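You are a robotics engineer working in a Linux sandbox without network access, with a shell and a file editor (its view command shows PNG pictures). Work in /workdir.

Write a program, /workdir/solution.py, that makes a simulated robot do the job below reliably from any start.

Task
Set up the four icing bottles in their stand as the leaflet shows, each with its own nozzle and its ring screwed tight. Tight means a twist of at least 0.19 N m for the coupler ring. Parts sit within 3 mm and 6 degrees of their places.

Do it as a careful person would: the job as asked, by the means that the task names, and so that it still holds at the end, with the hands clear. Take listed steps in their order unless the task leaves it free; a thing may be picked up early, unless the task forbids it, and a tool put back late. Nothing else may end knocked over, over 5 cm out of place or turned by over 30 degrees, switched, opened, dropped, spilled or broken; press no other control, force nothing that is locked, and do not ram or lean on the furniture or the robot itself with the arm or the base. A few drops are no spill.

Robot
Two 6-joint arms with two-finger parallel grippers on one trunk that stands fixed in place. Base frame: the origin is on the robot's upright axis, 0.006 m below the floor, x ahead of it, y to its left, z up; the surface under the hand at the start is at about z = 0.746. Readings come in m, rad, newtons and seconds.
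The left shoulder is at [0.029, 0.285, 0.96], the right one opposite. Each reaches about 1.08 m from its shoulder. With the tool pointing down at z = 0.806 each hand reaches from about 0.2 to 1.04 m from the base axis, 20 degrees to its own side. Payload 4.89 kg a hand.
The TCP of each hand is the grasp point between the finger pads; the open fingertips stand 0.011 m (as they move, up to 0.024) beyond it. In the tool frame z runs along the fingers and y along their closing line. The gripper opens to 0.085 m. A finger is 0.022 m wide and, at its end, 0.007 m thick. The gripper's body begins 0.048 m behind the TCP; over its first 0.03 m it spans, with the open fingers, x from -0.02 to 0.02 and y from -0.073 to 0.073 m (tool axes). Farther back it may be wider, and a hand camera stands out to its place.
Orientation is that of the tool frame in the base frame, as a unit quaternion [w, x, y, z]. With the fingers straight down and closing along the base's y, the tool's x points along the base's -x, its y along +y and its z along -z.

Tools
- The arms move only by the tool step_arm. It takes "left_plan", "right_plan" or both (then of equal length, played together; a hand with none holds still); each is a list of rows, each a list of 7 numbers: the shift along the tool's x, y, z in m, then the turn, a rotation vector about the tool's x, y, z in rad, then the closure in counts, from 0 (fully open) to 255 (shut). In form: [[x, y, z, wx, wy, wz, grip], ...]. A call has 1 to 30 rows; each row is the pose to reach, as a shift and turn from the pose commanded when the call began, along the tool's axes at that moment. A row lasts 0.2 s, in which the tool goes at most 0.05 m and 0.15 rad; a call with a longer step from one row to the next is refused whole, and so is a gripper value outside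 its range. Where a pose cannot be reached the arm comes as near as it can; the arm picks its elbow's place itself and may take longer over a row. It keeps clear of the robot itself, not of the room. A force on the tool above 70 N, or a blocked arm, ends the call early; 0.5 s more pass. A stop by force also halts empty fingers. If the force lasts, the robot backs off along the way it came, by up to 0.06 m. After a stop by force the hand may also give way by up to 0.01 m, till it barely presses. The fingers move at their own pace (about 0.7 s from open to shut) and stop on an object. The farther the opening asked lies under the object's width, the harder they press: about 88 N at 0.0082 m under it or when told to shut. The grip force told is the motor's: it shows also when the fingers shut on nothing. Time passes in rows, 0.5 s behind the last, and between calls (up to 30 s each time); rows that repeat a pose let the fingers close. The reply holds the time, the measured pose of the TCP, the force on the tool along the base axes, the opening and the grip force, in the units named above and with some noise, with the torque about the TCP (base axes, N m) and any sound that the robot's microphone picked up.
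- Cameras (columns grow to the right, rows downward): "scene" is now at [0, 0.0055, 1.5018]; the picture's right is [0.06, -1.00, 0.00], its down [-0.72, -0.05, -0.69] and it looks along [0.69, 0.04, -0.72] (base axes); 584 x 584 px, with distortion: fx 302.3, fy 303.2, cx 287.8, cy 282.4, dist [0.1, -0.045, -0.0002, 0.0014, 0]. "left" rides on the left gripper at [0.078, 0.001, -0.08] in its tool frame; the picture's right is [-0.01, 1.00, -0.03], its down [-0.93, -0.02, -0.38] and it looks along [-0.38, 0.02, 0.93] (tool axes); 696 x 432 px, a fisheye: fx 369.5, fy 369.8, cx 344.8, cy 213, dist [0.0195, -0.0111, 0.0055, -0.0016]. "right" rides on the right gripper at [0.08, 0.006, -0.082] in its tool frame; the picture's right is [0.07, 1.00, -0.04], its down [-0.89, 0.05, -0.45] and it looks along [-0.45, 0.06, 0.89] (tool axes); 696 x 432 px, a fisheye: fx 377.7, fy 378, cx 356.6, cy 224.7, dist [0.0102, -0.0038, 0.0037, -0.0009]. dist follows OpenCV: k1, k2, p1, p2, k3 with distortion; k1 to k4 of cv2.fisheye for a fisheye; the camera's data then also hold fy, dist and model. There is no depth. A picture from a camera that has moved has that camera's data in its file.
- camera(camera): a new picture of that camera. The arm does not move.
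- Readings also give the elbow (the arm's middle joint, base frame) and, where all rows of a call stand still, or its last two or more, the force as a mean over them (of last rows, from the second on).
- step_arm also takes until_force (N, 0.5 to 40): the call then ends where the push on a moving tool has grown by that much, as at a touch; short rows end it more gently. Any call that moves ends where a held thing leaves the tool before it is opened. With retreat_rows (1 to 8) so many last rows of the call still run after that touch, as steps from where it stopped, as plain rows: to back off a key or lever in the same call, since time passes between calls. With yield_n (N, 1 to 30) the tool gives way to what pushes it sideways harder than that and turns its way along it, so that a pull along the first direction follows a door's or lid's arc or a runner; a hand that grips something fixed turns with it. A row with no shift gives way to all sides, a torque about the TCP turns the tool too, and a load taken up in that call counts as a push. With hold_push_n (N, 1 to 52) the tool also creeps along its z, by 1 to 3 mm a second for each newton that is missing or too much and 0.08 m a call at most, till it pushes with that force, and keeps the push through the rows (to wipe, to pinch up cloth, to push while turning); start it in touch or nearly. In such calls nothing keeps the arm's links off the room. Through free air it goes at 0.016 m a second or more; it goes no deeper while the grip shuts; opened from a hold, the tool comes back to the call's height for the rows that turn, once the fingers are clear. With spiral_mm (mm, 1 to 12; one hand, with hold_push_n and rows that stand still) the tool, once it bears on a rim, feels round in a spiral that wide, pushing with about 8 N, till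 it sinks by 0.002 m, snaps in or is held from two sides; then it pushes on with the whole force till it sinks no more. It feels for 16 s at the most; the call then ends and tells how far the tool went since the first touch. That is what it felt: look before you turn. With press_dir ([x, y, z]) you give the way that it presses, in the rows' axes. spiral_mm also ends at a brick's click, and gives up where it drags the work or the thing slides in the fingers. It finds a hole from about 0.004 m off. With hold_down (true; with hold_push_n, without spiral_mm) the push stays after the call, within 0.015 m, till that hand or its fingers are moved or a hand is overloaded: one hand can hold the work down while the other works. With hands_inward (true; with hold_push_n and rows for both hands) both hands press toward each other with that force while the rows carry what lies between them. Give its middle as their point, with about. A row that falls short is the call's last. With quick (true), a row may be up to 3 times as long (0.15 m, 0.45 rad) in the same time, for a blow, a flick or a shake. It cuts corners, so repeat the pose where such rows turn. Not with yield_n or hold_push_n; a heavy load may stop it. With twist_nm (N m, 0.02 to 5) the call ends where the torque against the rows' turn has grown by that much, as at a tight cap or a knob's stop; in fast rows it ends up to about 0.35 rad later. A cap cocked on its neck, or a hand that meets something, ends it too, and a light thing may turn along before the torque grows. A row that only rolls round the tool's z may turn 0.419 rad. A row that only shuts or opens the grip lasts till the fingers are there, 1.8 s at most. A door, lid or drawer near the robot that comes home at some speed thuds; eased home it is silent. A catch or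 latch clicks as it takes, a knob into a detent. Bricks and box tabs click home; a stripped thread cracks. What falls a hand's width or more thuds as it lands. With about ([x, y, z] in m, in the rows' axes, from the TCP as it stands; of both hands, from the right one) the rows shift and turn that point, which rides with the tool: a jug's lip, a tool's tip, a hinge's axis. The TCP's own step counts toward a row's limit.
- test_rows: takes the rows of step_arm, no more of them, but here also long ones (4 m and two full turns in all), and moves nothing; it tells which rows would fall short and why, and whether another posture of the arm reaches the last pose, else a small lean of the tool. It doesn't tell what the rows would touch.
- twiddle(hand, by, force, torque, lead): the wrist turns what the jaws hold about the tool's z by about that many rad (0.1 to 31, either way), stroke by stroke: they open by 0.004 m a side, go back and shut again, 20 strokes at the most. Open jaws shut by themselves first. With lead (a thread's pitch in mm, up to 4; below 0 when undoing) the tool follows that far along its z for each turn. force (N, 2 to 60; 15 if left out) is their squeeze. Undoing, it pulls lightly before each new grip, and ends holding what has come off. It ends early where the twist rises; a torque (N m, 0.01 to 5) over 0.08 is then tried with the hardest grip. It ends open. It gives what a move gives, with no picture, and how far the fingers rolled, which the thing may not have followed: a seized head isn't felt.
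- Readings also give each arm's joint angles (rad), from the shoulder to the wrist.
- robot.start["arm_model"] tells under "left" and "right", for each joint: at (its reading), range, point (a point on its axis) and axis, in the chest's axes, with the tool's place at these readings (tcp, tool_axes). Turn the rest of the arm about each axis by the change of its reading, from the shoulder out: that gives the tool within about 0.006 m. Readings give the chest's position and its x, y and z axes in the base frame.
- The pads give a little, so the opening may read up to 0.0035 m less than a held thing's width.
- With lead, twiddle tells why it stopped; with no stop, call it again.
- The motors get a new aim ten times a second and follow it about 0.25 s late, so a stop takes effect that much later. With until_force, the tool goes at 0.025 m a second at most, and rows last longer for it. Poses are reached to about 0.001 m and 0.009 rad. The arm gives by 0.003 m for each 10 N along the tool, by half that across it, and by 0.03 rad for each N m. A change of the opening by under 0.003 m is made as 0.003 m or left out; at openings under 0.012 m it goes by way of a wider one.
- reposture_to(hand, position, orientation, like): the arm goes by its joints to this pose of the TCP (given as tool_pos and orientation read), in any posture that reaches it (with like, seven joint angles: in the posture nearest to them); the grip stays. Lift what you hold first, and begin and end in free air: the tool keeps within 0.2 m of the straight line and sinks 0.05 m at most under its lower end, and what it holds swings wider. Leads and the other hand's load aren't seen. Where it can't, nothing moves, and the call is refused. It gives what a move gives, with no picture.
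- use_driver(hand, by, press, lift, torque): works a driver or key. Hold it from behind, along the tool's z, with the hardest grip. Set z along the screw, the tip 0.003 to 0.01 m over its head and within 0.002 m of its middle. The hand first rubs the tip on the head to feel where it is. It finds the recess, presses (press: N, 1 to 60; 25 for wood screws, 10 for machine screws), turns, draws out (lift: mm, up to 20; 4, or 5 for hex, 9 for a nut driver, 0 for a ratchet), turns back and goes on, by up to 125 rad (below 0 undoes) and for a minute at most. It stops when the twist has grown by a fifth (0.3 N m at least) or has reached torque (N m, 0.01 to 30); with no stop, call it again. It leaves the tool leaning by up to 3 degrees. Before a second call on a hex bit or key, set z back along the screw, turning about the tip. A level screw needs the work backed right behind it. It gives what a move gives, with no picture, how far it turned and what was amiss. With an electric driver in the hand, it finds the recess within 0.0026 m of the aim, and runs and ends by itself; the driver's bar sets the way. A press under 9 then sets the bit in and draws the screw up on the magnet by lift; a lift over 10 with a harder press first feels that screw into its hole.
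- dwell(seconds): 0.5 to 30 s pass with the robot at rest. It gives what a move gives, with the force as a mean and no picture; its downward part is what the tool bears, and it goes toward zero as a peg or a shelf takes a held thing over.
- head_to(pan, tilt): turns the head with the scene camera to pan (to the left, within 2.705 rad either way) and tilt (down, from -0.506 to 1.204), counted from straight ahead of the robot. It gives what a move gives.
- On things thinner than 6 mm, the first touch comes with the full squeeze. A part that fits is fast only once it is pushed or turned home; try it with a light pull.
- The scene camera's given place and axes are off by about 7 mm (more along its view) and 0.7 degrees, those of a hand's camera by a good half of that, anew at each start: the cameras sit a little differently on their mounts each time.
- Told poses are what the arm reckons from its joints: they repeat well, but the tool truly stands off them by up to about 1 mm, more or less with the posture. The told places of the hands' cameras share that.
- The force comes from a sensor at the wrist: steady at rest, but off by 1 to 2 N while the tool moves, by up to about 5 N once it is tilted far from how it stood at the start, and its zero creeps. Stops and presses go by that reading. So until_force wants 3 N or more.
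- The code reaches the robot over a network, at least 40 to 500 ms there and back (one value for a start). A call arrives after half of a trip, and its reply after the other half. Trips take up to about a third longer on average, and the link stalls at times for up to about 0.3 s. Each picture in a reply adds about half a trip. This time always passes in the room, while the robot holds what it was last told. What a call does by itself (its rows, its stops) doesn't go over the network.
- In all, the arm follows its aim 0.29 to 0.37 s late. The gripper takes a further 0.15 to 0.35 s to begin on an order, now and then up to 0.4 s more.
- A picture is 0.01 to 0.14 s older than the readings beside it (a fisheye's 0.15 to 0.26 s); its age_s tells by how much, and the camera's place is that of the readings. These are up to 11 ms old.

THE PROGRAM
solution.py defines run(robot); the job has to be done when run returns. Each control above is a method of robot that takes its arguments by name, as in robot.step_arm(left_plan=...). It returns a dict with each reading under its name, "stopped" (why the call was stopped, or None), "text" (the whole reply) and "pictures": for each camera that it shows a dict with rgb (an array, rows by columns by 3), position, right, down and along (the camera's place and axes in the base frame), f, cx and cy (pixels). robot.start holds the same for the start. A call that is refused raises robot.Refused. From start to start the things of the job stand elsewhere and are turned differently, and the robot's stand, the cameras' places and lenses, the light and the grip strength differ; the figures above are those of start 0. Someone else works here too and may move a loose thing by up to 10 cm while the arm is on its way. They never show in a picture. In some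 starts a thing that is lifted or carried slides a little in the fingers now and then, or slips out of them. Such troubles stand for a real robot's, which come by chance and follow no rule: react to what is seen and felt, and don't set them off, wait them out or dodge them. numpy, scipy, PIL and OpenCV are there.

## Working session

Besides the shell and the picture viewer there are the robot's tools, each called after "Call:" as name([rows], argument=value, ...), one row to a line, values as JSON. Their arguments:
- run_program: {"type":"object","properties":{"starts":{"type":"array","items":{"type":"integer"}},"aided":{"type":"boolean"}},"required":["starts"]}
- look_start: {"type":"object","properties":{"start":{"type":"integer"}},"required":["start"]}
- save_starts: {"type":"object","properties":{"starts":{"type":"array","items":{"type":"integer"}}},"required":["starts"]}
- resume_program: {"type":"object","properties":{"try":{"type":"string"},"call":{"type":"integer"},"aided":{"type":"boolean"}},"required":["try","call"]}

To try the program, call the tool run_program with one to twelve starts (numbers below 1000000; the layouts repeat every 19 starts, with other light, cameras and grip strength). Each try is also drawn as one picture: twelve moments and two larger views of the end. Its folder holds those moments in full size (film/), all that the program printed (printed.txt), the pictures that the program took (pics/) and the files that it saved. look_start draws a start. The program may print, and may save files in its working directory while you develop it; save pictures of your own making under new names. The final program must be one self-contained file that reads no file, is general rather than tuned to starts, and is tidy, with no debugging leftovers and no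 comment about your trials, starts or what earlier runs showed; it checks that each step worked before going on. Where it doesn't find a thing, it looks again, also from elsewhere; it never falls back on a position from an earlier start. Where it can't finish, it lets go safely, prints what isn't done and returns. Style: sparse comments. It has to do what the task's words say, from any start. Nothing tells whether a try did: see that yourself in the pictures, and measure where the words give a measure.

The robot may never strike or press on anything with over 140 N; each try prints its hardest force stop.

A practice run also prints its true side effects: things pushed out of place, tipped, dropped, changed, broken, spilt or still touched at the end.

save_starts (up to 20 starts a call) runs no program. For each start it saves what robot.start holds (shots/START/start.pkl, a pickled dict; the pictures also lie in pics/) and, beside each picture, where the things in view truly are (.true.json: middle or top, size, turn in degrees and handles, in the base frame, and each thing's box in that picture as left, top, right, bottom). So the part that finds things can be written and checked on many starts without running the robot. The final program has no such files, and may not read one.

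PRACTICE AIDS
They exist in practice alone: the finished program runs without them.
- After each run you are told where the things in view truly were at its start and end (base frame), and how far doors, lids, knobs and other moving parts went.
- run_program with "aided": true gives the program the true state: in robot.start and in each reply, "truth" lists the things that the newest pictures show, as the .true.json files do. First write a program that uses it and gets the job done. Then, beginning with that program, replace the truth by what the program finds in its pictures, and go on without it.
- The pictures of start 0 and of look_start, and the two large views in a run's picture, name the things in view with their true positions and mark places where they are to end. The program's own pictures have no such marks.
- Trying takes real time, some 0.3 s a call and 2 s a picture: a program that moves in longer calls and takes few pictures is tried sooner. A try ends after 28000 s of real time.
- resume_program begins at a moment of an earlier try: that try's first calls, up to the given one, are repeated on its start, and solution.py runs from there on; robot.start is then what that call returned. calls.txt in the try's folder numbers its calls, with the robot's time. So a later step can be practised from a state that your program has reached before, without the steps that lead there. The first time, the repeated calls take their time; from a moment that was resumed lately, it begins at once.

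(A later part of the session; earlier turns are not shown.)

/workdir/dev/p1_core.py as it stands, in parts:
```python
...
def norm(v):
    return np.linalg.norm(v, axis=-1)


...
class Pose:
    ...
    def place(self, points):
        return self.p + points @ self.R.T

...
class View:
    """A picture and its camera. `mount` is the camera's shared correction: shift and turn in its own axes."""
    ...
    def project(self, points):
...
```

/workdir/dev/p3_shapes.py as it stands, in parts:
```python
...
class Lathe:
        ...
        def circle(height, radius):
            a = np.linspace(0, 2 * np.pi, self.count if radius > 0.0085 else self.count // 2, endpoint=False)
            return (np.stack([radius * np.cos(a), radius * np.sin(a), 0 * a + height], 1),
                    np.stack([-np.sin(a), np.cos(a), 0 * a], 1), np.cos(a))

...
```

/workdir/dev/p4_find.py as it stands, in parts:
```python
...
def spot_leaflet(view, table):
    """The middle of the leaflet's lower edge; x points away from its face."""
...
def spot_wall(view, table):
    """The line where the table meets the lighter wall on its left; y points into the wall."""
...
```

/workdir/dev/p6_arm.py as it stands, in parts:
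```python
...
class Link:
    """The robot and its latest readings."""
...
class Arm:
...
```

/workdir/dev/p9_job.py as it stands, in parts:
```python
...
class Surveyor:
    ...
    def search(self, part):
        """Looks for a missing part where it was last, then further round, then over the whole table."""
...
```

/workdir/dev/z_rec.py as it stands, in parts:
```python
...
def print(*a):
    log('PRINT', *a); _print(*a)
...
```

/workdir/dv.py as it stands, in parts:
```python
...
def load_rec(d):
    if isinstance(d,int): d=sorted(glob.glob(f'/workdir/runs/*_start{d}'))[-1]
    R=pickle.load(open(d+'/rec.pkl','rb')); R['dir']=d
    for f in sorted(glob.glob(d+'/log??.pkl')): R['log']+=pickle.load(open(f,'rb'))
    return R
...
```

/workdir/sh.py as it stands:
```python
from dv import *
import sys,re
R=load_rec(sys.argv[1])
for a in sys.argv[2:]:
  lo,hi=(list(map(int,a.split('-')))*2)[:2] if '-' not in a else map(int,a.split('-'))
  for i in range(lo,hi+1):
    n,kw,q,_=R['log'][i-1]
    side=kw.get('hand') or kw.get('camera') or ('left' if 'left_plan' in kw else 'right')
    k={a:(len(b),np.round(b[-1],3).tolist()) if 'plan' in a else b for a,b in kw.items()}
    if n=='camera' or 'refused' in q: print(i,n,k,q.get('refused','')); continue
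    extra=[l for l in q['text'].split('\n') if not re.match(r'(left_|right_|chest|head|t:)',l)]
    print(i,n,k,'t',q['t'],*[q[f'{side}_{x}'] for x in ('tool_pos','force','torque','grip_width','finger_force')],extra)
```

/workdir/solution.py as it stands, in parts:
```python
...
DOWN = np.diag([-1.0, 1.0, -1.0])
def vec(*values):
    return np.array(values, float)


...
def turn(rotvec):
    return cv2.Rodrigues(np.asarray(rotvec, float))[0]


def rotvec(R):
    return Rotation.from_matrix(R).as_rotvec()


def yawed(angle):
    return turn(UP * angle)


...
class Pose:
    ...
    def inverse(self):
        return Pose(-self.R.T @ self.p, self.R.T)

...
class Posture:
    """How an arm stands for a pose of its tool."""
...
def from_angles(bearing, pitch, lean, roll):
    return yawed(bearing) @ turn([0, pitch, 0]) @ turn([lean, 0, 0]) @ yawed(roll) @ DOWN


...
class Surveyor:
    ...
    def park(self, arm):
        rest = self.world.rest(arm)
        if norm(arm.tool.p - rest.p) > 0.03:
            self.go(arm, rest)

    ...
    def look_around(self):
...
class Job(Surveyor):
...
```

```bash
cd /workdir && grep -h -E "TEXT" runs/013_start*/log.txt | sed -E 's/^\[[0-9]+\] //; s/[-0-9.]+/N/g' | sort | uniq -c | sort -rn | head -30; for d in runs/013_start*; do echo == $d; grep -E "PRINT|TEXT" $d/log.txt | grep -v "row 1 steps" | cut -c1-170 | head -12; done
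```

```text
     66 TEXT right hand out of reach, approached as far as the arm can: row N (row N: the arm would meet the robot's body; short by N m and N rad)
      1 TEXT stopped in row N (left hand): the held thing left the tool; the commanded pose is now the measured one
      1 TEXT heard: thud
== runs/013_start102
[375] PRINT All four bottles are set up.
== runs/013_start104
[295] PRINT All four bottles are set up.
== runs/013_start105
[73] PRINT Trying again: the green bottle is no longer where it was.
[305] PRINT All four bottles are set up.
== runs/013_start106
[228] TEXT heard: thud
[332] PRINT All four bottles are set up.
== runs/013_start107
[294] PRINT All four bottles are set up.
== runs/013_start109
[31] PRINT Stopping: the stand cannot be measured.
[31] PRINT Not done: the blue bottle is not in its place; the green bottle is not in its place; the pink bottle is not in its place; the yellow bottle is not in its place
== runs/013_start110
[191] PRINT Trying again: the red nozzle is no longer where it was.
[323] PRINT All four bottles are set up.
== runs/013_start112
[152] TEXT stopped in row 5 (left hand): the held thing left the tool; the commanded pose is now the measured one
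[152] PRINT Trying again: the green bottle slipped out of the fingers.
[383] PRINT All four bottles are set up.
== runs/013_start113
[226] PRINT Trying again: the white ring does not sit in its place.
[326] PRINT Trying again: the white ring is not where it was let go.
[381] PRINT All four bottles are set up.
== runs/013_start96
[300] PRINT All four bottles are set up.
== runs/013_start98
[160] TEXT right hand out of reach, approached as far as the arm can: row 4 (row 4: the arm would meet the robot's body; short by 0.012 m and 0.0 rad)
[177] TEXT right hand out of reach, approached as far as the arm can: row 7 (row 7: the arm would meet the robot's body; short by 0.005 m and 0.0 rad)
[179] TEXT right hand out of reach, approached as far as the arm can: row 1 (row 1: the arm would meet the robot's body; short by 0.011 m and 0.0 rad)
[181] TEXT right hand out of reach, approached as far as the arm can: row 1 (row 1: the arm would meet the robot's body; short by 0.011 m and 0.0 rad)
[183] TEXT right hand out of reach, approached as far as the arm can: row 1 (row 1: the arm would meet the robot's body; short by 0.011 m and 0.0 rad)
[185] TEXT right hand out of reach, approached as far as the arm can: row 1 (row 1: the arm would meet the robot's body; short by 0.011 m and 0.0 rad)
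[187] TEXT right hand out of reach, approached as far as the arm can: row 1 (row 1: the arm would meet the robot's body; short by 0.011 m and 0.0 rad)
[189] TEXT right hand out of reach, approached as far as the arm can: row 1 (row 1: the arm would meet the robot's body; short by 0.011 m and 0.0 rad)
[191] TEXT right hand out of reach, approached as far as the arm can: row 1 (row 1: the arm would meet the robot's body; short by 0.011 m and 0.0 rad)
[193] TEXT right hand out of reach, approached as far as the arm can: row 1 (row 1: the arm would meet the robot's body; short by 0.011 m and 0.0 rad)
[194] PRINT Trying again: all tries with the white ring have failed.
[195] TEXT right hand out of reach, approached as far as the arm can: row 1 (row 1: the arm would meet the robot's body; short by 0.011 m and 0.0 rad)
== runs/013_start99
[321] PRINT All four bottles are set up.
```

```bash
cd /workdir && python3 sh.py runs/013_start109 29-31; python3 - <<'E'
from dv import *
R=load_rec('runs/013_start109')
st=R['start']
print({k:v for k,v in st.items() if k not in('pictures','text','truth','arm_model')})
for t in st['truth']: print(t['name'],t['centre'],t['yaw'],t['size'])
v=View(st['pictures']['scene'],np.zeros(6))
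for tb in (0.742,0.7354):
    w=spot_wall(v,tb);l=spot_leaflet(v,tb);print(w.p,np.degrees(w.yaw),l.p,np.degrees(l.yaw))
E
sed -n '/^\[15[0-9]\]/,/^\[181\]/p' runs/013_start98/log.txt | cut -c1-200; python3 sh.py runs/013_start98 159-161 176-180
```

```text
29 step_arm {'right_plan': (13, [-0.093, 0.016, 0.024, 0.127, -0.003, 0.508, 0.0])} t 67.9 [0.6775, -0.2011, 0.9063] [0.5, -0.3, -0.3] [0.07, 0.06, -0.02] 0.0851 0.0 ["right joints allow a turn about the tool's z of: [1.222, -4.712]"]
30 camera {'camera': 'right'} 
31 step_arm {'right_plan': (29, [-0.364, -0.256, -0.01, -0.196, 0.198, -1.566, 0.0])} t 102.3 [0.421, -0.5504, 1.006] [0.2, 0.3, 0.8] [-0.01, 0.03, 0.0] 0.0851 0.1 ["right joints allow a turn about the tool's z of: [3.665, -2.269]"]
{'stopped': None, 't': 0.0, 'left_tool_pos': [0.6612, 0.2277, 1.0084], 'left_orientation': [0.0, 0.0, 1.0, 0.0], 'left_force': [0.0, 0.0, 0.0], 'left_torque': [0.0, 0.0, 0.0], 'left_grip_width': 0.0851, 'left_finger_force': 0.1, 'left_joint angles': [0.096, 0.337, 0.0, 1.518, 1.857, 1.571, 0.096], 'left_elbow': [0.1988, 0.4, 1.361], 'right_tool_pos': [0.5054, -0.242, 1.0713], 'right_orientation': [-0.001, 0.0, 1.0, 0.0], 'right_force': [0.0, 0.0, 0.0], 'right_torque': [0.0, 0.0, 0.0], 'right_grip_width': 0.0851, 'right_finger_force': 0.1, 'right_joint angles': [0.098, -0.059, 0.0, 1.812, 1.752, 1.571, 0.098], 'right_elbow': [0.035, -0.415, 1.3841], 'chest position': [0.0001, 0.0001, 0.96], 'chest axes': [[1.0, 0.0, 0.0], [0.0, 1.0, 0.0], [0.0, 0.0, 1.0]], 'head pan, tilt': [0.038, 0.663]}
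bottle stand [0.681, -0.008, 0.755] -5.0 [0.3, 0.1, 0.04]
blue icing bottle [0.744, 0.247, 0.799] 105.0 [0.042, 0.042, 0.12]
green icing bottle [0.595, 0.332, 0.799] 170.0 [0.042, 0.042, 0.12]
pink icing bottle [0.624, 0.425, 0.799] 171.0 [0.042, 0.042, 0.12]
yellow icing bottle [0.814, 0.245, 0.799] 20.0 [0.042, 0.042, 0.12]
round icing nozzle [0.721, -0.323, 0.77] 83.0 [0.026, 0.026, 0.042]
star icing nozzle [0.827, -0.398, 0.748] 179.0 [0.026, 0.026, 0.04]
petal icing nozzle [0.756, -0.208, 0.771] 54.0 [0.026, 0.026, 0.044]
drop icing nozzle [0.872, -0.276, 0.757] 153.0 [0.026, 0.026, 0.036]
coupler ring [0.631, -0.299, 0.757] -170.0 [0.036, 0.036, 0.016]
coupler ring [0.682, -0.404, 0.747] 99.0 [0.036, 0.036, 0.016]
coupler ring [0.539, -0.331, 0.743] -169.0 [0.036, 0.036, 0.016]
coupler ring [0.587, -0.199, 0.743] -57.0 [0.036, 0.036, 0.016]
bottle pan [0.713, 0.327, 0.742] -117.0 [0.23, 0.32, 0.014]
nozzle pan [0.74, -0.317, 0.747] -84.0 [0.23, 0.32, 0.023]
[0.7   0.62  0.742] -1.0 [ 0.945 -0.044  0.742] 0.0
[0.7    0.772  0.7354] 19.0 [ 0.953  -0.044   0.7354] 0.0
[151] gripped 0.022 19.8 [ 1.6  0.6 -0.1]
[155] in hand [-0.5778  0.      0.5862] False [-0.      0.5655  0.7596] 0.855
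[155] neck [-0.6271  0.5993  0.0241] 0.459
[158] lowered [ 0.4313  0.1274 -0.1165] [-3.8  3.9 -1.8]
[160] TEXT right hand out of reach, approached as far as the arm can: row 4 (row 4: the arm would meet the robot's body; short by 0.012 m and 0.0 rad)
[161] neck [-0.5484 -0.6491  0.0012] 0.653
[161] seated? 0.962
[161] sits [1.5 0.3 0. ] 1.827
[161] PLAN the red nozzle True right cost 6.2 beta -90 open 0.036 tilt 99
[164] confirm [-1.5  1.5  0. ] 2.187 0.640
[166] descended [ 1.0673 -0.1049 -0.2805] None [1.  1.1 0.4]
[168] gripped 0.022 19.6 [ 0.8  0.3 -0.1]
[172] in hand [-0.128   0.     -0.1773] False [-0.   0.4  2.7] 0.800
[172] neck [0.3 1.4 0. ] 0.424
[175] lowered [0.2604 0.1767 0.3846] [-4.3  3.7 -2.2]
[177] TEXT right hand out of reach, approached as far as the arm can: row 7 (row 7: the arm would meet the robot's body; short by 0.005 m and 0.0 rad)
[178] neck [-1.1475 -0.1833  0.0339] 0.753
[178] seated? 0.806
[178] sits [ 0.7411 -0.4149  0.0331] 4.735
[178] PLAN the white ring True right cost 2.7 beta -0 open 0.049 tilt 0
[179] TEXT right hand out of reach, approached as far as the arm can: row 1 (row 1: the arm would meet the robot's body; short by 0.011 m and 0.0 rad)
[180] PRINT Trying again: step_arm was refused: row 1 steps farther than a row can; nothing moved.
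[180] PLAN the white ring True right cost 2.7 beta -0 open 0.049 tilt 0
[181] TEXT right hand out of reach, approached as far as the arm can: row 1 (row 1: the arm would meet the robot's body; short by 0.011 m and 0.0 rad)
159 step_arm {'right_plan': (2, [0.0, 0.0, 0.0, 0.0, 0.0, 0.0, 155.039])} t 402.7 [0.4743, 0.1176, 0.8906] [-3.9, 4.3, -1.6] [-0.14, -0.13, -0.57] 0.0332 0.1 ["right joints allow a turn about the tool's z of: [2.793, -3.142]"]
160 step_arm {'right_plan': (8, [0.0, -0.0, -0.06, 0.0, 0.0, 0.0, 155.039])} t 404.2 [0.4426, 0.1106, 0.8975] [-3.5, 4.0, -2.3] [-0.12, -0.23, -0.54] 0.0332 0.1 ["right hand out of reach, approached as far as the arm can: row 4 (row 4: the arm would meet the robot's body; short by 0.012 m and 0.0 rad)", "right joints allow a turn about the tool's z of: [2.793, -3.142]"]
161 camera {'camera': 'right'} 
176 step_arm {'right_plan': (2, [0.0, 0.0, 0.0, 0.0, 0.0, 0.0, 155.039])} t 443.7 [0.4783, 0.1882, 0.8909] [-4.6, 3.8, -2.4] [-0.12, -0.27, -0.53] 0.0332 0.1 ["right joints allow a turn about the tool's z of: [2.793, -3.142]"]
177 step_arm {'right_plan': (9, [0.0, 0.0, -0.06, 0.0, 0.0, 0.0, 155.039])} t 445.8 [0.4266, 0.1768, 0.9025] [-3.7, 4.4, -2.3] [-0.13, -0.21, -0.59] 0.0332 0.1 ["right hand out of reach, approached as far as the arm can: row 7 (row 7: the arm would meet the robot's body; short by 0.005 m and 0.0 rad)", "right joints allow a turn about the tool's z of: [2.793, -3.316]"]
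178 camera {'camera': 'right'} 
179 step_arm {'right_plan': (30, [0.007, -0.373, -0.033, -0.562, 1.106, -1.03, 108.485])} t 452.0 [0.4266, 0.1769, 0.9025] [-3.8, 4.1, -1.8] [-0.13, -0.16, -0.56] 0.0491 0.0 ["right hand out of reach, approached as far as the arm can: row 1 (row 1: the arm would meet the robot's body; short by 0.011 m and 0.0 rad)", "right joints allow a turn about the tool's z of: [2.793, -3.316]"]
180 step_arm {'right_plan': (11, [0.049, -0.406, 0.08, -0.801, 1.191, -0.985, 108.485])} row 1 steps farther than a row can; nothing moved
```

View /workdir/runs/013_start109/film.png

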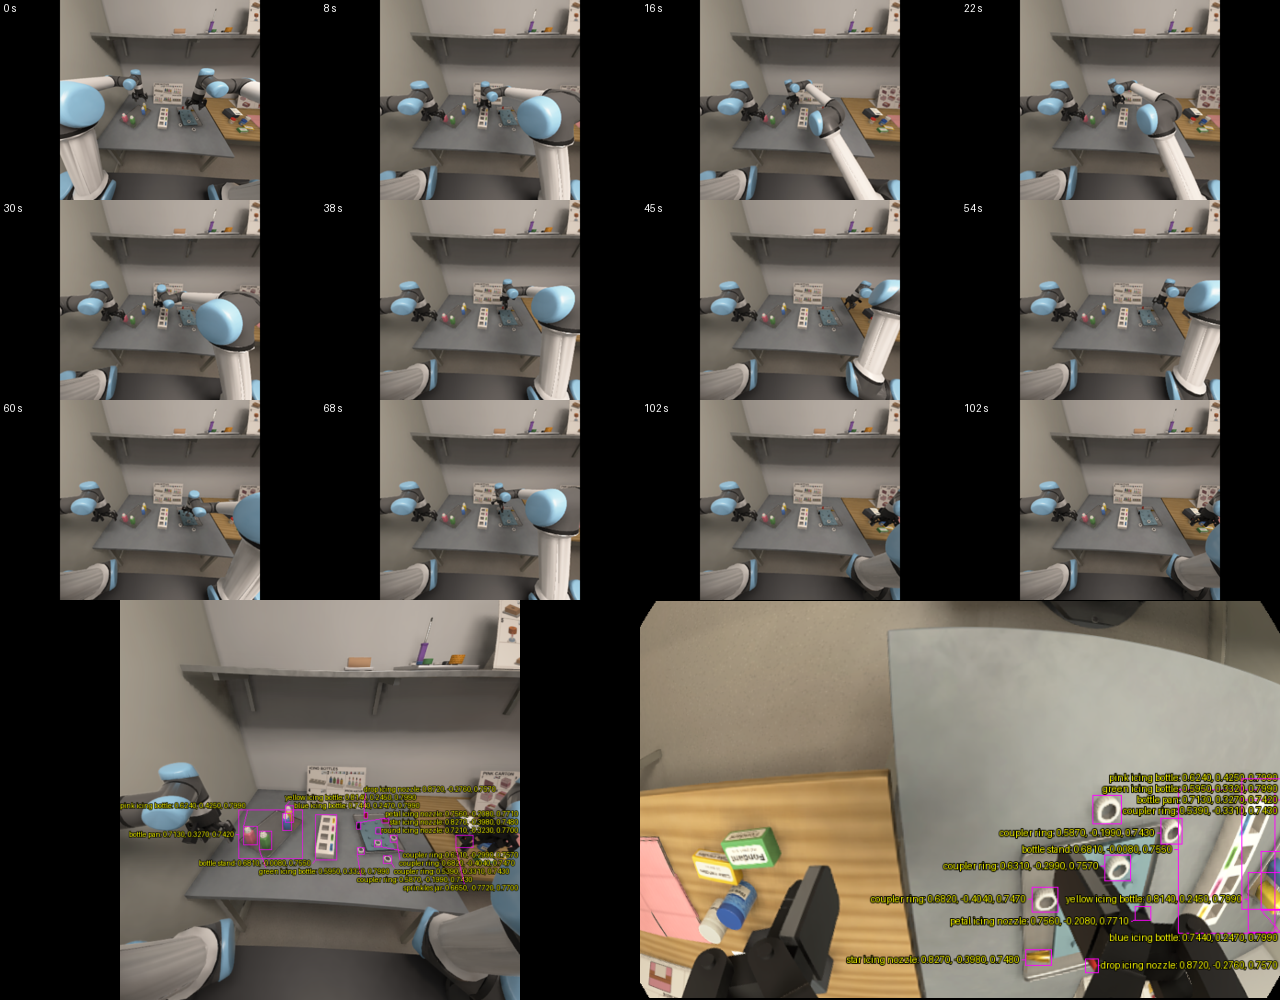

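```bash
cd /workdir && cat dv.py | head -70; python3 - <<'E'
from dv import *
R=load_rec('runs/013_start109')
st=R['start']
v=View(st['pictures']['scene'],np.zeros(6))
im=cv2.resize(v.rgb,None,fx=2,fy=2)
for tb,c in ((0.742,(255,0,0)),(0.7354,(0,0,255))):
    w=spot_wall(v,tb)
    for p in v.project(w.place(np.outer(np.linspace(-.25,.3,12),(1,0,0)))): cv2.circle(im,tuple((p*2).astype(int)),2,c,-1)
cv2.imwrite('v/a.png',im[...,::-1])
E
```

```text
import pickle,glob
for f in sorted(glob.glob('/workdir/dev/p[0-9]*_*.py')): exec(open(f).read())
def draw(view,outs,z=2,crop=None,col=(255,0,0)):
    im=cv2.resize(view.rgb,None,fx=z,fy=z,interpolation=cv2.INTER_CUBIC)
    for o in outs:
        P=o[0][o[3]] if isinstance(o,tuple) else o
        for u in view.project(P):
            cv2.circle(im,tuple(np.round(((u+.5)*z-.5)*4).astype(int).tolist()),3,col,-1,cv2.LINE_AA,2)
    if crop is not None:
        c,s=crop; u=((view.project(np.array(c))+.5)*z).astype(int); s=s*z
        im=cv2.copyMakeBorder(im,s,s,s,s,cv2.BORDER_CONSTANT); u=np.clip(u,0,view.size.astype(int)*z-1); im=im[u[1]:u[1]+2*s,u[0]:u[0]+2*s]
    return im[::-1,::-1] if view.fisheye else im
def sheet(ims,n,name='v/a.png'):
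    ims=list(ims)
    while len(ims)%n: ims.append(ims[0]*0)
    cv2.imwrite(name,np.vstack([np.hstack(ims[i:i+n]) for i in range(0,len(ims),n)])[...,::-1])
np.set_printoptions(precision=4,suppress=True,linewidth=170)
import json
log=print
log_text=lambda r:None
def truth_of(s):
    th={}
    for c in ['scene','left','right']:
        for t in json.load(open(f'/workdir/shots/{s}/pics/000_{c}.true.json'))['things']: th[(t['name'],tuple(t['centre']))]=t
    return list(th.values())
def load_rec(d):
    if isinstance(d,int): d=sorted(glob.glob(f'/workdir/runs/*_start{d}'))[-1]
    R=pickle.load(open(d+'/rec.pkl','rb')); R['dir']=d
    for f in sorted(glob.glob(d+'/log??.pkl')): R['log']+=pickle.load(open(f,'rb'))
    return R
def rec_view(R,i,mount=None):
    name,kw,q,tag=R['log'][i]; c=kw['camera']; p=dict(q['pictures'][c]); p['rgb']=cv2.imdecode(p['rgb'],-1)
    class Rb: start=R['start']
    link=Link(Rb)
    for n2,k2,q2,t2 in R['log'][:i]: link.state.update({k:v for k,v in q2.items() if k!='pictures'})
    if c=='scene': return View(p,R['kept'].get('scene_mount',np.zeros(6)))
    link.call=lambda *a,**k: dict(pictures={c:p})
    st=link.state; link.state=dict(R['start']); arm=Arm(link,c); link.state=st
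    arm.mount=R['kept']['mounts'][c].copy() if mount is None else mount
    v=arm.picture(); v.truth=q.get('truth'); return v
def rec_views(R,tag,mount=None): return [rec_view(R,i,mount) for i,l in enumerate(R['log']) if l[0]=='camera' and l[3]==tag]
def rec_truth(R):
    th={}
    for l in R['log']:
        for t in l[2].get('truth',[]) or []: th[(t['name'],tuple(np.round(t['centre'],2)) if 'ring' in t['name'] else 0)]=t
    return list(th.values())
def white_of(views,stand):
    pts=stand.place(grid((-.14,.14),(-.017,-.017),.02))
    return np.median(np.vstack([v.sample(v.project(pts))[v.shows(v.project(pts))] for v in views]),0)
DATA=[2,4,38,39,41]+list(range(43,57))
def data(s): return load_rec(sorted(glob.glob(f'/workdir/runs/0[01][089]_start{s}'))[0])
_RECS={}
def cases_of(*dirs):
    out=[]
    for d in dirs:
        _RECS[d]=load_rec(d)
        for c in pickle.load(open(d+'/cases.pkl','rb')):
            c['name']=c['shape']; c['shape']=eval(c['shape']); c['guess']=Pose(*c['guess']); c['fit']=Pose(*c['fit']); out.append(c)
    return out
def case_view(c): return rec_view(_RECS[c['dir']],c['call']-1)
def case_truth(c):
    key='bottle' if c['name'][:4] in ('BOTT','NECK') else 'ring' if c['name']=='RING' else 'nozzle'
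    h={'NECK':.06,'CAPP':(c['shape'].height+.11)/2}.get(c['name'][:4],c['shape'].height/2)
    t=min([t for t in c['truth'] if t['name'].endswith(key)],key=lambda t:norm(c['guess'].place(h*UP)-t['centre']))
    return t,h
```

View /workdir/v/a.png

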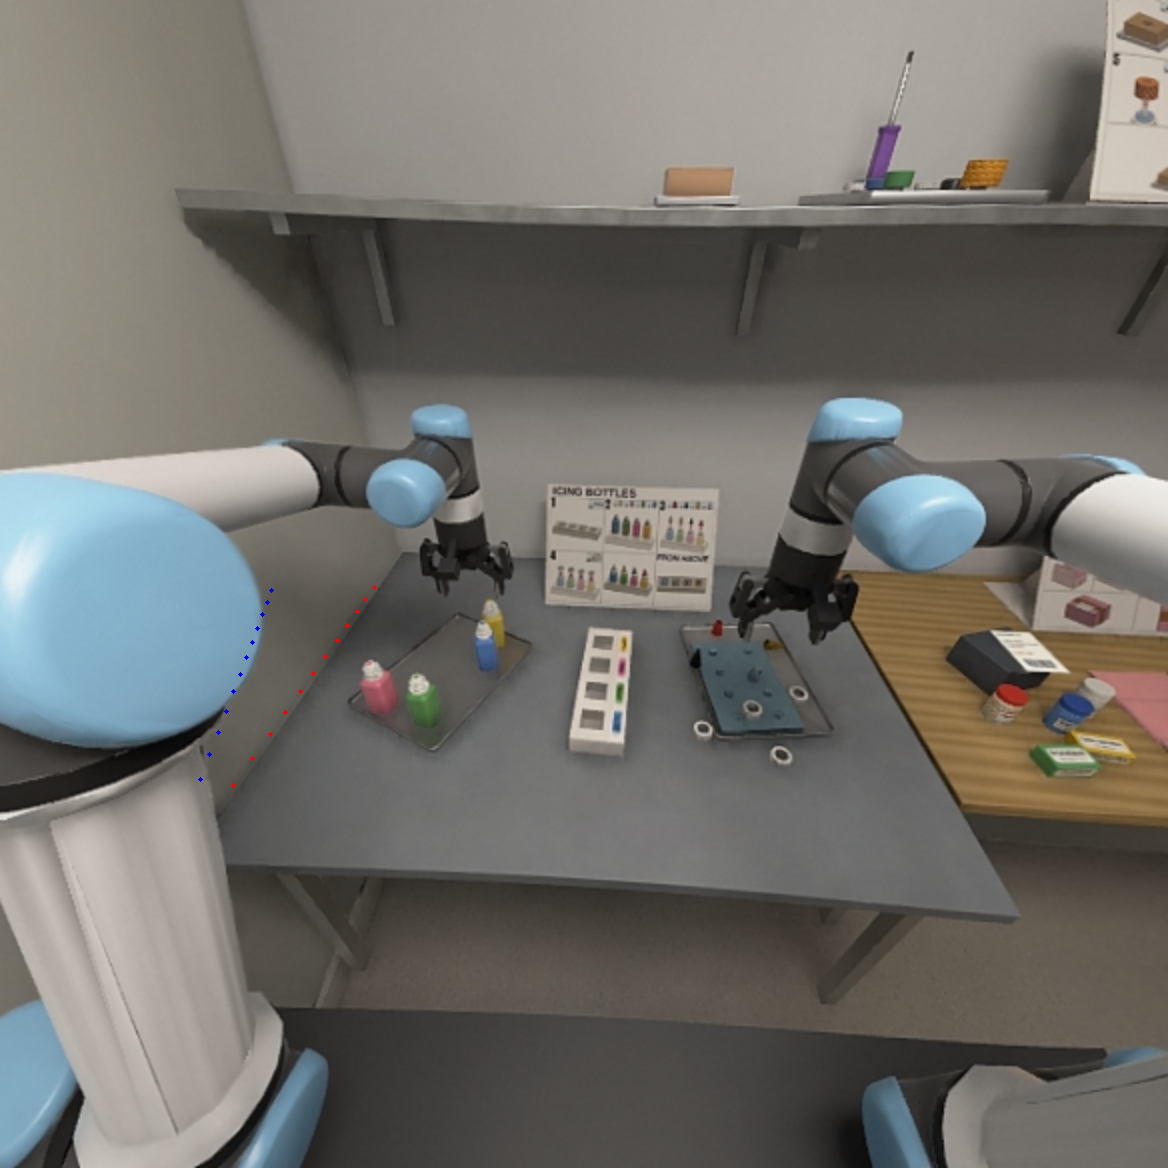

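```bash
cd /workdir && cat > mv.py <<'E'
# list moments at which the truth of things changes
from dv import *
import sys,re
for d in sys.argv[2:]:
    R=load_rec(d); last={}
    print('==',d)
    for i,(n,kw,q,_) in enumerate([('start',{},R['start'],'')]+R['log']):
        for t in q.get('truth',[]) or []:
            if re.search(sys.argv[1],t['name']):
                o=last.get(t['name'])
                if o is None or norm(np.subtract(o['centre'],t['centre']))>0.0025 or abs(o['yaw']-t['yaw'])>1.5:
                    print(i,n,t['name'],t['centre'],t['yaw']); last[t['name']]=t
E
python3 mv.py 'stand|pan' runs/013_start96 runs/013_start99 runs/013_start106 runs/013_start113 runs/013_start102; grep -E "twiddle|twist" runs/013_start96/log.txt runs/013_start106/log.txt | cut -c1-220
```

```text
== runs/013_start96
0 start bottle stand [0.673, 0.167, 0.763] 139.0
0 start bottle pan [0.703, 0.468, 0.75] -81.0
0 start nozzle pan [0.836, -0.139, 0.754] -81.0
193 twiddle bottle stand [0.703, 0.187, 0.763] 120.0
230 twiddle bottle stand [0.706, 0.187, 0.763] 115.0
256 twiddle bottle stand [0.704, 0.186, 0.763] 110.0
294 twiddle bottle stand [0.672, 0.177, 0.763] 92.0
== runs/013_start99
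0 start bottle stand [0.662, 0.19, 0.761] 6.0
0 start bottle pan [0.723, 0.511, 0.748] -73.0
0 start nozzle pan [0.832, -0.128, 0.753] -62.0
198 twiddle bottle stand [0.654, 0.15, 0.761] -16.0
239 twiddle bottle stand [0.648, 0.143, 0.761] -31.0
276 twiddle bottle stand [0.649, 0.146, 0.761] -36.0
315 twiddle bottle stand [0.667, 0.17, 0.761] -52.0
== runs/013_start106
0 start bottle stand [0.594, -0.031, 0.755] 143.0
0 start bottle pan [0.651, 0.22, 0.742] -95.0
0 start nozzle pan [0.704, -0.37, 0.747] -96.0
228 twiddle bottle stand [0.624, -0.01, 0.755] 125.0
228 twiddle bottle pan [0.662, 0.244, 0.742] -100.0
318 twiddle bottle stand [0.584, -0.032, 0.755] 99.0
== runs/013_start113
0 start bottle stand [0.695, 0.076, 0.75] 170.0
0 start nozzle pan [0.777, -0.247, 0.742] -85.0
2 step_arm bottle pan [0.783, 0.366, 0.737] -86.0
198 twiddle bottle stand [0.699, 0.086, 0.75] 164.0
259 twiddle bottle stand [0.707, 0.095, 0.75] 147.0
297 twiddle bottle stand [0.7, 0.08, 0.75] 122.0
375 twiddle bottle stand [0.665, 0.061, 0.75] 100.0
== runs/013_start102
0 start bottle stand [0.619, 0.081, 0.761] 8.0
0 start nozzle pan [0.661, -0.261, 0.752] -96.0
0 start bottle pan [0.756, 0.389, 0.748] -100.0
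344 twiddle bottle stand [0.619, 0.081, 0.761] 6.0
runs/013_start96/log.txt:[193] twiddle 18.780 the twist at the wrist rose to the torque asked for [0.7441 0.0887 0.8816] [-0.4 -0.5  0.5]
runs/013_start96/log.txt:[195] twist stopped in row 9 (right hand): the torque grew by the amount asked; the commanded pose is now the measured one [ 0.002  -0.0011  0.0717] 0.035 [-0.1 -0.1  0.8]
runs/013_start96/log.txt:[230] twiddle 18.047 the twist at the wrist rose to the torque asked for [0.7096 0.1494 0.881 ] [-0.1 -0.2  1. ]
runs/013_start96/log.txt:[232] twist stopped in row 8 (right hand): the torque grew by the amount asked; the commanded pose is now the measured one [ 0.0001 -0.0001  0.0581] 0.035 [ 0.3 -0.3  1.5]
runs/013_start96/log.txt:[255] twiddle 18.500 None [0.6803 0.2141 0.8801] [ 0.  -0.3 -0.4]
runs/013_start96/log.txt:[256] twiddle 18.954 the twist at the wrist rose to the torque asked for [0.6798 0.2139 0.8802] [ 0.7 -0.6 -0.6]
runs/013_start96/log.txt:[258] twist stopped in row 8 (left hand): the torque grew by the amount asked; the commanded pose is now the measured one [-0.002  -0.0011  0.0555] 0.036 [ 0.6 -0.2 -0.5]
runs/013_start96/log.txt:[293] twiddle 17.453 None [0.6553 0.2807 0.8813] [0.4 0.  0.1]
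runs/013_start96/log.txt:[294] twiddle 18.937 the twist at the wrist rose to the torque asked for [0.6559 0.2799 0.881 ] [ 1.  -0.1 -0.3]
runs/013_start96/log.txt:[296] twist stopped in row 10 (left hand): the torque grew by the amount asked; the commanded pose is now the measured one [-0.0038  0.0024  0.0784] 0.035 [ 0.6 -0.8  0. ]
runs/013_start106/log.txt:[228] twiddle 18.710 the twist at the wrist rose to the torque asked for [ 0.6723 -0.1038  0.8721] [ 0.6  0.6 -0.1]
runs/013_start106/log.txt:[230] twist stopped in row 8 (right hand): the torque grew by the amount asked; the commanded pose is now the measured one [-0.0005 -0.0016  0.0577] 0.036 [ 0.9  0.3 -0.3]
runs/013_start106/log.txt:[265] twiddle 17.802 None [ 0.6322 -0.046   0.872 ] [0.  0.9 0. ]
runs/013_start106/log.txt:[266] twiddle 18.465 the twist at the wrist rose to the torque asked for [ 0.633  -0.046   0.8715] [-0.2  0.7 -0.2]
runs/013_start106/log.txt:[268] twist stopped in row 8 (right hand): the torque grew by the amount asked; the commanded pose is now the measured one [-0.0001  0.0003  0.0672] 0.035 [-0.3  1.1  0.2]
runs/013_start106/log.txt:[292] twiddle 18.500 None [0.5934 0.0106 0.8732] [-0.2  1.  -0.1]
runs/013_start106/log.txt:[293] twiddle 18.640 the twist at the wrist rose to the torque asked for [0.5935 0.011  0.8735] [0.6 0.8 0.2]
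runs/013_start106/log.txt:[295] twist stopped in row 9 (right hand): the torque grew by the amount asked; the commanded pose is now the measured one [-0.      0.0003  0.0753] 0.036 [0.  1.3 0.4]
runs/013_start106/log.txt:[317] twiddle 16.755 None [0.5541 0.0686 0.8731] [0.  0.9 0.7]
runs/013_start106/log.txt:[318] twiddle 19.181 the twist at the wrist rose to the torque asked for [0.5541 0.0687 0.872 ] [0.1 1.5 0.5]
runs/013_start106/log.txt:[320] twist stopped in row 8 (right hand): the torque grew by the amount asked; the commanded pose is now the measured one [0.0003 0.0002 0.0573] 0.035 [-0.1  1.3  0.3]
```

```bash
cd /workdir
cat dev/p[0-9]*_*.py > solution.py && cat >> solution.py <<'E'
import pickle
log=log_text=lambda *a:None
def run(robot):
    job=Job(robot); job.look_around(); out=[]
    rng=np.random.default_rng(0)
    for arm in job.arms: job.park(arm)
    for arm in job.arms:
        start=arm.tool; first=Posture(arm,start).angles; n=0
        while n<220:
            p=vec(rng.uniform(.3,.75),rng.uniform(-.55,.5),rng.uniform(.76,1.1))
            R=yawed(rng.uniform(-3.2,3.2))@turn([0,rng.uniform(0,1.6),0])@yawed(rng.uniform(-3.2,3.2))@DOWN
            goal=Pose(p,R); po=Posture(arm,goal)
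            if not po.possible or (po.balls[:,2]-po.balls[:,3]).min()<.75 or (po.balls[0,0]>.42 and rng.random()<.8): continue
            rows=[Pose(start.p+s*(p-start.p),from_angles(*(first+s*(po.angles-first)))) for s in np.linspace(0,1,11)[1:]]
            if not all(Posture(arm,r).possible for r in rows): continue
            steps=[start.inverse()@r for r in rows]
            if max(norm(rotvec(s.R)) for s in steps)>2.9: continue
            n+=1
            try: t=robot.test_rows(**{arm.side+'_plan':[[*map(float,s.p),*map(float,rotvec(s.R)),0] for s in steps]})
            except robot.Refused as e: t=dict(text='REF '+str(e))
            out.append((arm.side,[(r.p,r.R) for r in rows],{k:v for k,v in t.items() if k!='pictures'}))
    pickle.dump((robot.start,job.link.state,out),open('tr.pkl','wb'))
E
```

```text
(no output)
```

Call:
run_program(starts=[98], aided=true)

```text
start 98: the program ran to its end; ended at 60 s after 442 calls; force stops 0; side effects: none; picture: runs/014_start98/film.png
truly, at the start (base frame, m): bottle stand middle [0.5, 0.084, 0.768], turned 87.0 degrees; blue icing bottle middle [0.771, 0.482, 0.812], turned -177.0 degrees; green icing bottle middle [0.654, 0.508, 0.812], turned 67.0 degrees; pink icing bottle middle [0.667, 0.393, 0.812], turned 5.0 degrees; yellow icing bottle middle [0.833, 0.423, 0.812], turned 10.0 degrees; round icing nozzle middle [0.699, -0.127, 0.769], turned 46.0 degrees; star icing nozzle middle [0.802, -0.3, 0.761], turned 84.0 degrees; petal icing nozzle middle [0.779, -0.348, 0.761], turned -52.0 degrees; drop icing nozzle middle [0.806, -0.128, 0.758], turned -42.0 degrees; coupler ring middle [0.646, -0.281, 0.77], turned -27.0 degrees; coupler ring middle [0.556, -0.315,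 0.76], turned 150.0 degrees; coupler ring middle [0.58, -0.206, 0.77], turned -102.0 degrees; coupler ring middle [0.485, -0.235, 0.756], turned 22.0 degrees; nozzle pan middle [0.687, -0.256, 0.76], turned -100.0 degrees
truly, at the end (base frame, m): bottle stand middle [0.5, 0.084, 0.768], turned 87.0 degrees; blue icing bottle middle [0.771, 0.482, 0.812], turned -177.0 degrees; green icing bottle middle [0.654, 0.508, 0.812], turned 67.0 degrees; pink icing bottle middle [0.667, 0.393, 0.812], turned 5.0 degrees; yellow icing bottle middle [0.833, 0.423, 0.812], turned 10.0 degrees; round icing nozzle middle [0.699, -0.127, 0.769], turned 46.0 degrees; star icing nozzle middle [0.802, -0.3, 0.761], turned 84.0 degrees; petal icing nozzle middle [0.779, -0.348, 0.761], turned -52.0 degrees; drop icing nozzle middle [0.806, -0.128, 0.758], turned -42.0 degrees; coupler ring middle [0.646, -0.281, 0.77], turned -27.0 degrees; coupler ring middle [0.556, -0.315, 0.76], turned 150.0 degrees; coupler ring middle [0.58, -0.206, 0.77], turned -102.0 degrees; coupler ring middle [0.485, -0.235, 0.756], turned 22.0 degrees; sprinkles jar middle [0.574, -0.668, 0.783], turned -89.0 degrees; candle box middle [0.428, -0.815, 0.769], turned -139.0 degrees; sugar pearl jar middle [0.53, -0.84, 0.783], turned -82.0 degrees
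```

```bash
cd /workdir && python3 - <<'E'
from dv import *
import re
st,state,out=pickle.load(open('runs/014_start98/tr.pkl','rb'))
print(out[0][2])
class Rb: start=st
link=Link(Rb); arms={s:Arm(link,s) for s in('left','right')}
okx=[]
for side,rows,t in out:
    tx=t['text']
    if 'short' in tx:
        m=re.search(r'row (\d+)',tx); k=int(m.group(1))-1
        po=Posture(arms[side],Pose(*rows[k]))
        print(side,k,po.balls[0,:3].round(2),'minx',(po.balls[:5,0]).min().round(2),np.degrees(po.angles).round(),'span %.2f'%po.span,re.search(r'\(row \d+: ([^)]*)',tx).group(1)[:80] if '(row' in tx else tx[:150])
    else:
        po=Posture(arms[side],Pose(*rows[-1])); okx.append((po.balls[:5,0].min().round(3),*po.balls[0,1:3].round(2)))
print(np.array(sorted(okx)[:30]).T)
E
```

```text
{'stopped': None, 'text': 'every row is in reach', 'every row is in reach': '', 'truth': [{'name': 'bottle stand', 'centre': [0.5, 0.084, 0.768], 'size': [0.3, 0.1, 0.04], 'yaw': 87.0, 'tilt': 0, 'foot_top_z': [0.748, 0.788]}, {'name': 'blue icing bottle', 'centre': [0.771, 0.482, 0.812], 'size': [0.042, 0.042, 0.12], 'yaw': -177.0, 'tilt': 0, 'foot_top_z': [0.752, 0.872]}, {'name': 'green icing bottle', 'centre': [0.654, 0.508, 0.812], 'size': [0.042, 0.042, 0.12], 'yaw': 67.0, 'tilt': 0, 'foot_top_z': [0.752, 0.872]}, {'name': 'pink icing bottle', 'centre': [0.667, 0.393, 0.812], 'size': [0.042, 0.042, 0.12], 'yaw': 5.0, 'tilt': 0, 'foot_top_z': [0.752, 0.872]}, {'name': 'yellow icing bottle', 'centre': [0.833, 0.423, 0.812], 'size': [0.042, 0.042, 0.12], 'yaw': 10.0, 'tilt': 0, 'foot_top_z': [0.752, 0.872]}, {'name': 'round icing nozzle', 'centre': [0.699, -0.127, 0.769], 'size': [0.026, 0.026, 0.042], 'yaw': 46.0, 'tilt': 0, 'foot_top_z': [0.748, 0.79]}, {'name': 'star icing nozzle',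 'centre': [0.802, -0.3, 0.761], 'size': [0.026, 0.026, 0.04], 'yaw': 84.0, 'tilt': 102, 'foot_top_z': [0.739, 0.784]}, {'name': 'petal icing nozzle', 'centre': [0.779, -0.348, 0.761], 'size': [0.026, 0.026, 0.044], 'yaw': -52.0, 'tilt': 103, 'foot_top_z': [0.74, 0.781]}, {'name': 'drop icing nozzle', 'centre': [0.806, -0.128, 0.758], 'size': [0.026, 0.026, 0.036], 'yaw': -42.0, 'tilt': 101, 'foot_top_z': [0.739, 0.777]}, {'name': 'coupler ring', 'centre': [0.646, -0.281, 0.77], 'size': [0.036, 0.036, 0.016], 'yaw': -27.0, 'tilt': 0, 'foot_top_z': [0.762, 0.778]}, {'name': 'coupler ring', 'centre': [0.556, -0.315, 0.76], 'size': [0.036, 0.036, 0.016], 'yaw': 150.0, 'tilt': 0, 'foot_top_z': [0.752, 0.768]}, {'name': 'coupler ring', 'centre': [0.58, -0.206, 0.77], 'size': [0.036, 0.036, 0.016], 'yaw': -102.0, 'tilt': 0, 'foot_top_z': [0.762, 0.778]}, {'name': 'coupler ring', 'centre': [0.485, -0.235, 0.756], 'size': [0.036, 0.036, 0.016], 'yaw': 22.0, 'tilt': 0, 'foot_top_z': [0.748, 0.764]}, {'name': 'sprinkles jar', 'centre': [0.574, -0.668, 0.783], 'size': [0.044, 0.044, 0.069], 'yaw': -89.0, 'tilt': 0, 'foot_top_z': [0.748, 0.817]}, {'name': 'candle box', 'centre': [0.428, -0.815, 0.769], 'size': [0.08, 0.042, 0.024], 'yaw': -139.0, 'tilt': 90, 'foot_top_z': [0.748, 0.79]}, {'name': 'sugar pearl jar', 'centre': [0.53, -0.84, 0.783], 'size': [0.044, 0.044, 0.069], 'yaw': -82.0, 'tilt': 0, 'foot_top_z': [0.748, 0.817]}]}
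left 8 [ 0.24 -0.28  1.06] minx 0.22 [-65. -38.  10.  44.] span 0.67 the arm would meet the other arm; short by 0.062 m and 0.07 rad; no clear postur
left 9 [ 0.28 -0.37  0.93] minx 0.26 [-65. -46.  52. -60.] span 0.77 the arm would meet the other arm; short by 0.078 m and 0.157 rad; another postur
left 9 [ 0.23 -0.32  0.97] minx 0.2 [-67.  25.  37. 154.] span 0.69 the arm would meet the other arm; short by 0.062 m and 0.192 rad; no clear postu
left 9 [ 0.19 -0.24  1.02] minx 0.17 [-67. -31.  42.  99.] span 0.60 the arm would meet the other arm; short by 0.069 m and 0.192 rad; no clear postu
left 9 [ 0.2  -0.2   0.99] minx 0.17 [-65. -19.  40. -29.] span 0.56 the arm would meet the other arm; short by 0.039 m and 0.105 rad; no clear postu
left 8 [0.42 0.21 0.99] minx 0.35 [ -12.    5.   59. -125.] span 0.33 the arm would meet the robot's body; short by 0.008 m and 0.105 rad; no clear po
left 9 [0.11 0.05 1.01] minx 0.08 [ -62.  -25.   62. -116.] span 0.30 the arm would meet the robot's body; short by 0.032 m and 0.209 rad; no clear po
left 9 [0.35 0.2  0.92] minx 0.32 [ -15.  -66.   62. -129.] span 0.33 the arm would meet the robot's body; short by 0.011 m and 0.105 rad; no clear po
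left 7 [ 0.18 -0.3   1.13] minx 0.15 [-70.  23.  45.  77.] span 0.69 the arm would meet the other arm; short by 0.04 m and 0.087 rad; no clear postur
left 9 [ 0.14 -0.13  0.94] minx 0.13 [-68. -73.  33.  73.] span 0.53 the arm would meet the other arm; short by 0.035 m and 0.122 rad; no clear postu
right 8 [0.17 0.17 0.98] minx 0.14 [  67.  -31.  -38. -118.] span 0.54 the arm would meet the other arm; short by 0.028 m and 0.07 rad; no clear postur
right 9 [0.35 0.34 1.01] minx 0.32 [ 60. -14. -19.  73.] span 0.75 the arm would meet the other arm; short by 0.066 m and 0.14 rad; no clear postur
right 9 [0.4  0.28 1.07] minx 0.36 [ 54.   7. -16.  71.] span 0.71 the arm would meet the other arm; short by 0.006 m and 0.017 rad; no clear postu
right 7 [0.19 0.25 1.06] minx 0.17 [ 67. -19. -37.   5.] span 0.62 the arm would meet the other arm; short by 0.009 m and 0.017 rad; no clear postu
right 9 [0.2  0.3  1.02] minx 0.18 [ 68.  -8. -28. -71.] span 0.66 the arm would meet the other arm; short by 0.049 m and 0.052 rad; no clear postu
right 9 [ 0.37 -0.03  0.9 ] minx 0.32 [ 35.   0. -63. 105.] span 0.43 the arm would meet the robot's body; short by 0.032 m and 0.175 rad; no clear po
right 9 [0.36 0.34 1.23] minx 0.32 [ 59.  15. -29.  30.] span 0.79 the arm would meet the other arm; short by 0.064 m and 0.14 rad; no clear postur
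right 9 [0.3  0.27 1.21] minx 0.27 [  60.   11.  -22. -105.] span 0.71 the arm would meet the other arm; short by 0.013 m and 0.017 rad; no clear postu
right 8 [0.22 0.32 1.01] minx 0.19 [ 68.   8. -35.  50.] span 0.69 the arm would meet the other arm; short by 0.03 m and 0.07 rad; no clear posture
right 9 [ 0.36 -0.03  1.03] minx 0.31 [ 37.  13. -59. -76.] span 0.43 the arm would meet the robot's body; short by 0.016 m and 0.087 rad; no clear po
right 9 [ 0.32 -0.23  1.2 ] minx 0.25 [ 12.   5. -65. 110.] span 0.34 the arm would meet the robot's body; short by 0.014 m and 0.209 rad; no clear po
right 8 [0.2  0.25 1.  ] minx 0.18 [ 66. -21. -19.  49.] span 0.61 the arm would meet the other arm; short by 0.024 m and 0.052 rad; no clear postu
right 9 [0.3  0.28 1.25] minx 0.26 [61. -4. -0.  8.] span 0.73 the arm would meet the other arm; short by 0.022 m and 0.035 rad; no clear postu
right 9 [0.55 0.17 0.97] minx 0.5 [ 40. -16. -59. -55.] span 0.70 the arm would meet the robot's body; short by 0.044 m and 0.105 rad; no clear po
right 7 [0.13 0.19 0.99] minx 0.11 [ 71. -40. -47. -60.] span 0.55 the arm would meet the other arm; short by 0.06 m and 0.122 rad; no clear postur
right 9 [0.21 0.25 1.03] minx 0.18 [ 67. -23. -23.  85.] span 0.62 the arm would meet the other arm; short by 0.016 m and 0.035 rad; no clear postu
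right 9 [0.29 0.3  1.17] minx 0.26 [  62.  -13.    4. -166.] span 0.71 the arm would meet the other arm; short by 0.019 m and 0.035 rad; no clear postu
right 9 [0.09 0.23 1.07] minx 0.08 [ 76. -68. -55.  72.] span 0.62 the arm would meet the other arm; short by 0.091 m and 0.175 rad; no clear postu
right 9 [ 0.34 -0.13  0.93] minx 0.28 [ 26. -22. -60. -66.] span 0.33 the arm would meet the robot's body; short by 0.007 m and 0.052 rad; no clear po
right 9 [0.39 0.31 1.1 ] minx 0.36 [56. 31. -0. -5.] span 0.76 the arm would meet the other arm; short by 0.03 m and 0.052 rad; no clear postur
right 9 [0.3  0.37 1.14] minx 0.27 [ 64.  26. -54.  72.] span 0.79 the arm would meet the other arm; short by 0.057 m and 0.192 rad; no clear postu
[[ 0.069  0.081  0.109  0.12   0.121  0.123  0.124  0.131  0.138  0.145  0.149  0.158  0.16   0.161  0.162  0.164  0.165  0.168  0.172  0.175  0.176  0.178  0.182
   0.183  0.184  0.188  0.189  0.191  0.192  0.192]
 [ 0.04   0.09  -0.13   0.06   0.01   0.6    0.01   0.09  -0.13   0.02   0.23  -0.03   0.08   0.08  -0.07  -0.17  -0.4    0.06   0.22   0.26  -0.5   -0.25  -0.12
  -0.17  -0.51  -0.52   0.58   0.15   0.07   0.08 ]
 [ 1.01   1.02   1.04   1.02   1.09   1.09   1.25   0.97   1.06   1.15   1.22   1.3    0.96   0.99   0.98   1.18   1.26   1.09   1.19   1.17   1.22   1.15   0.98
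   1.19   1.12   1.2    1.11   1.07   1.     1.13 ]]
```

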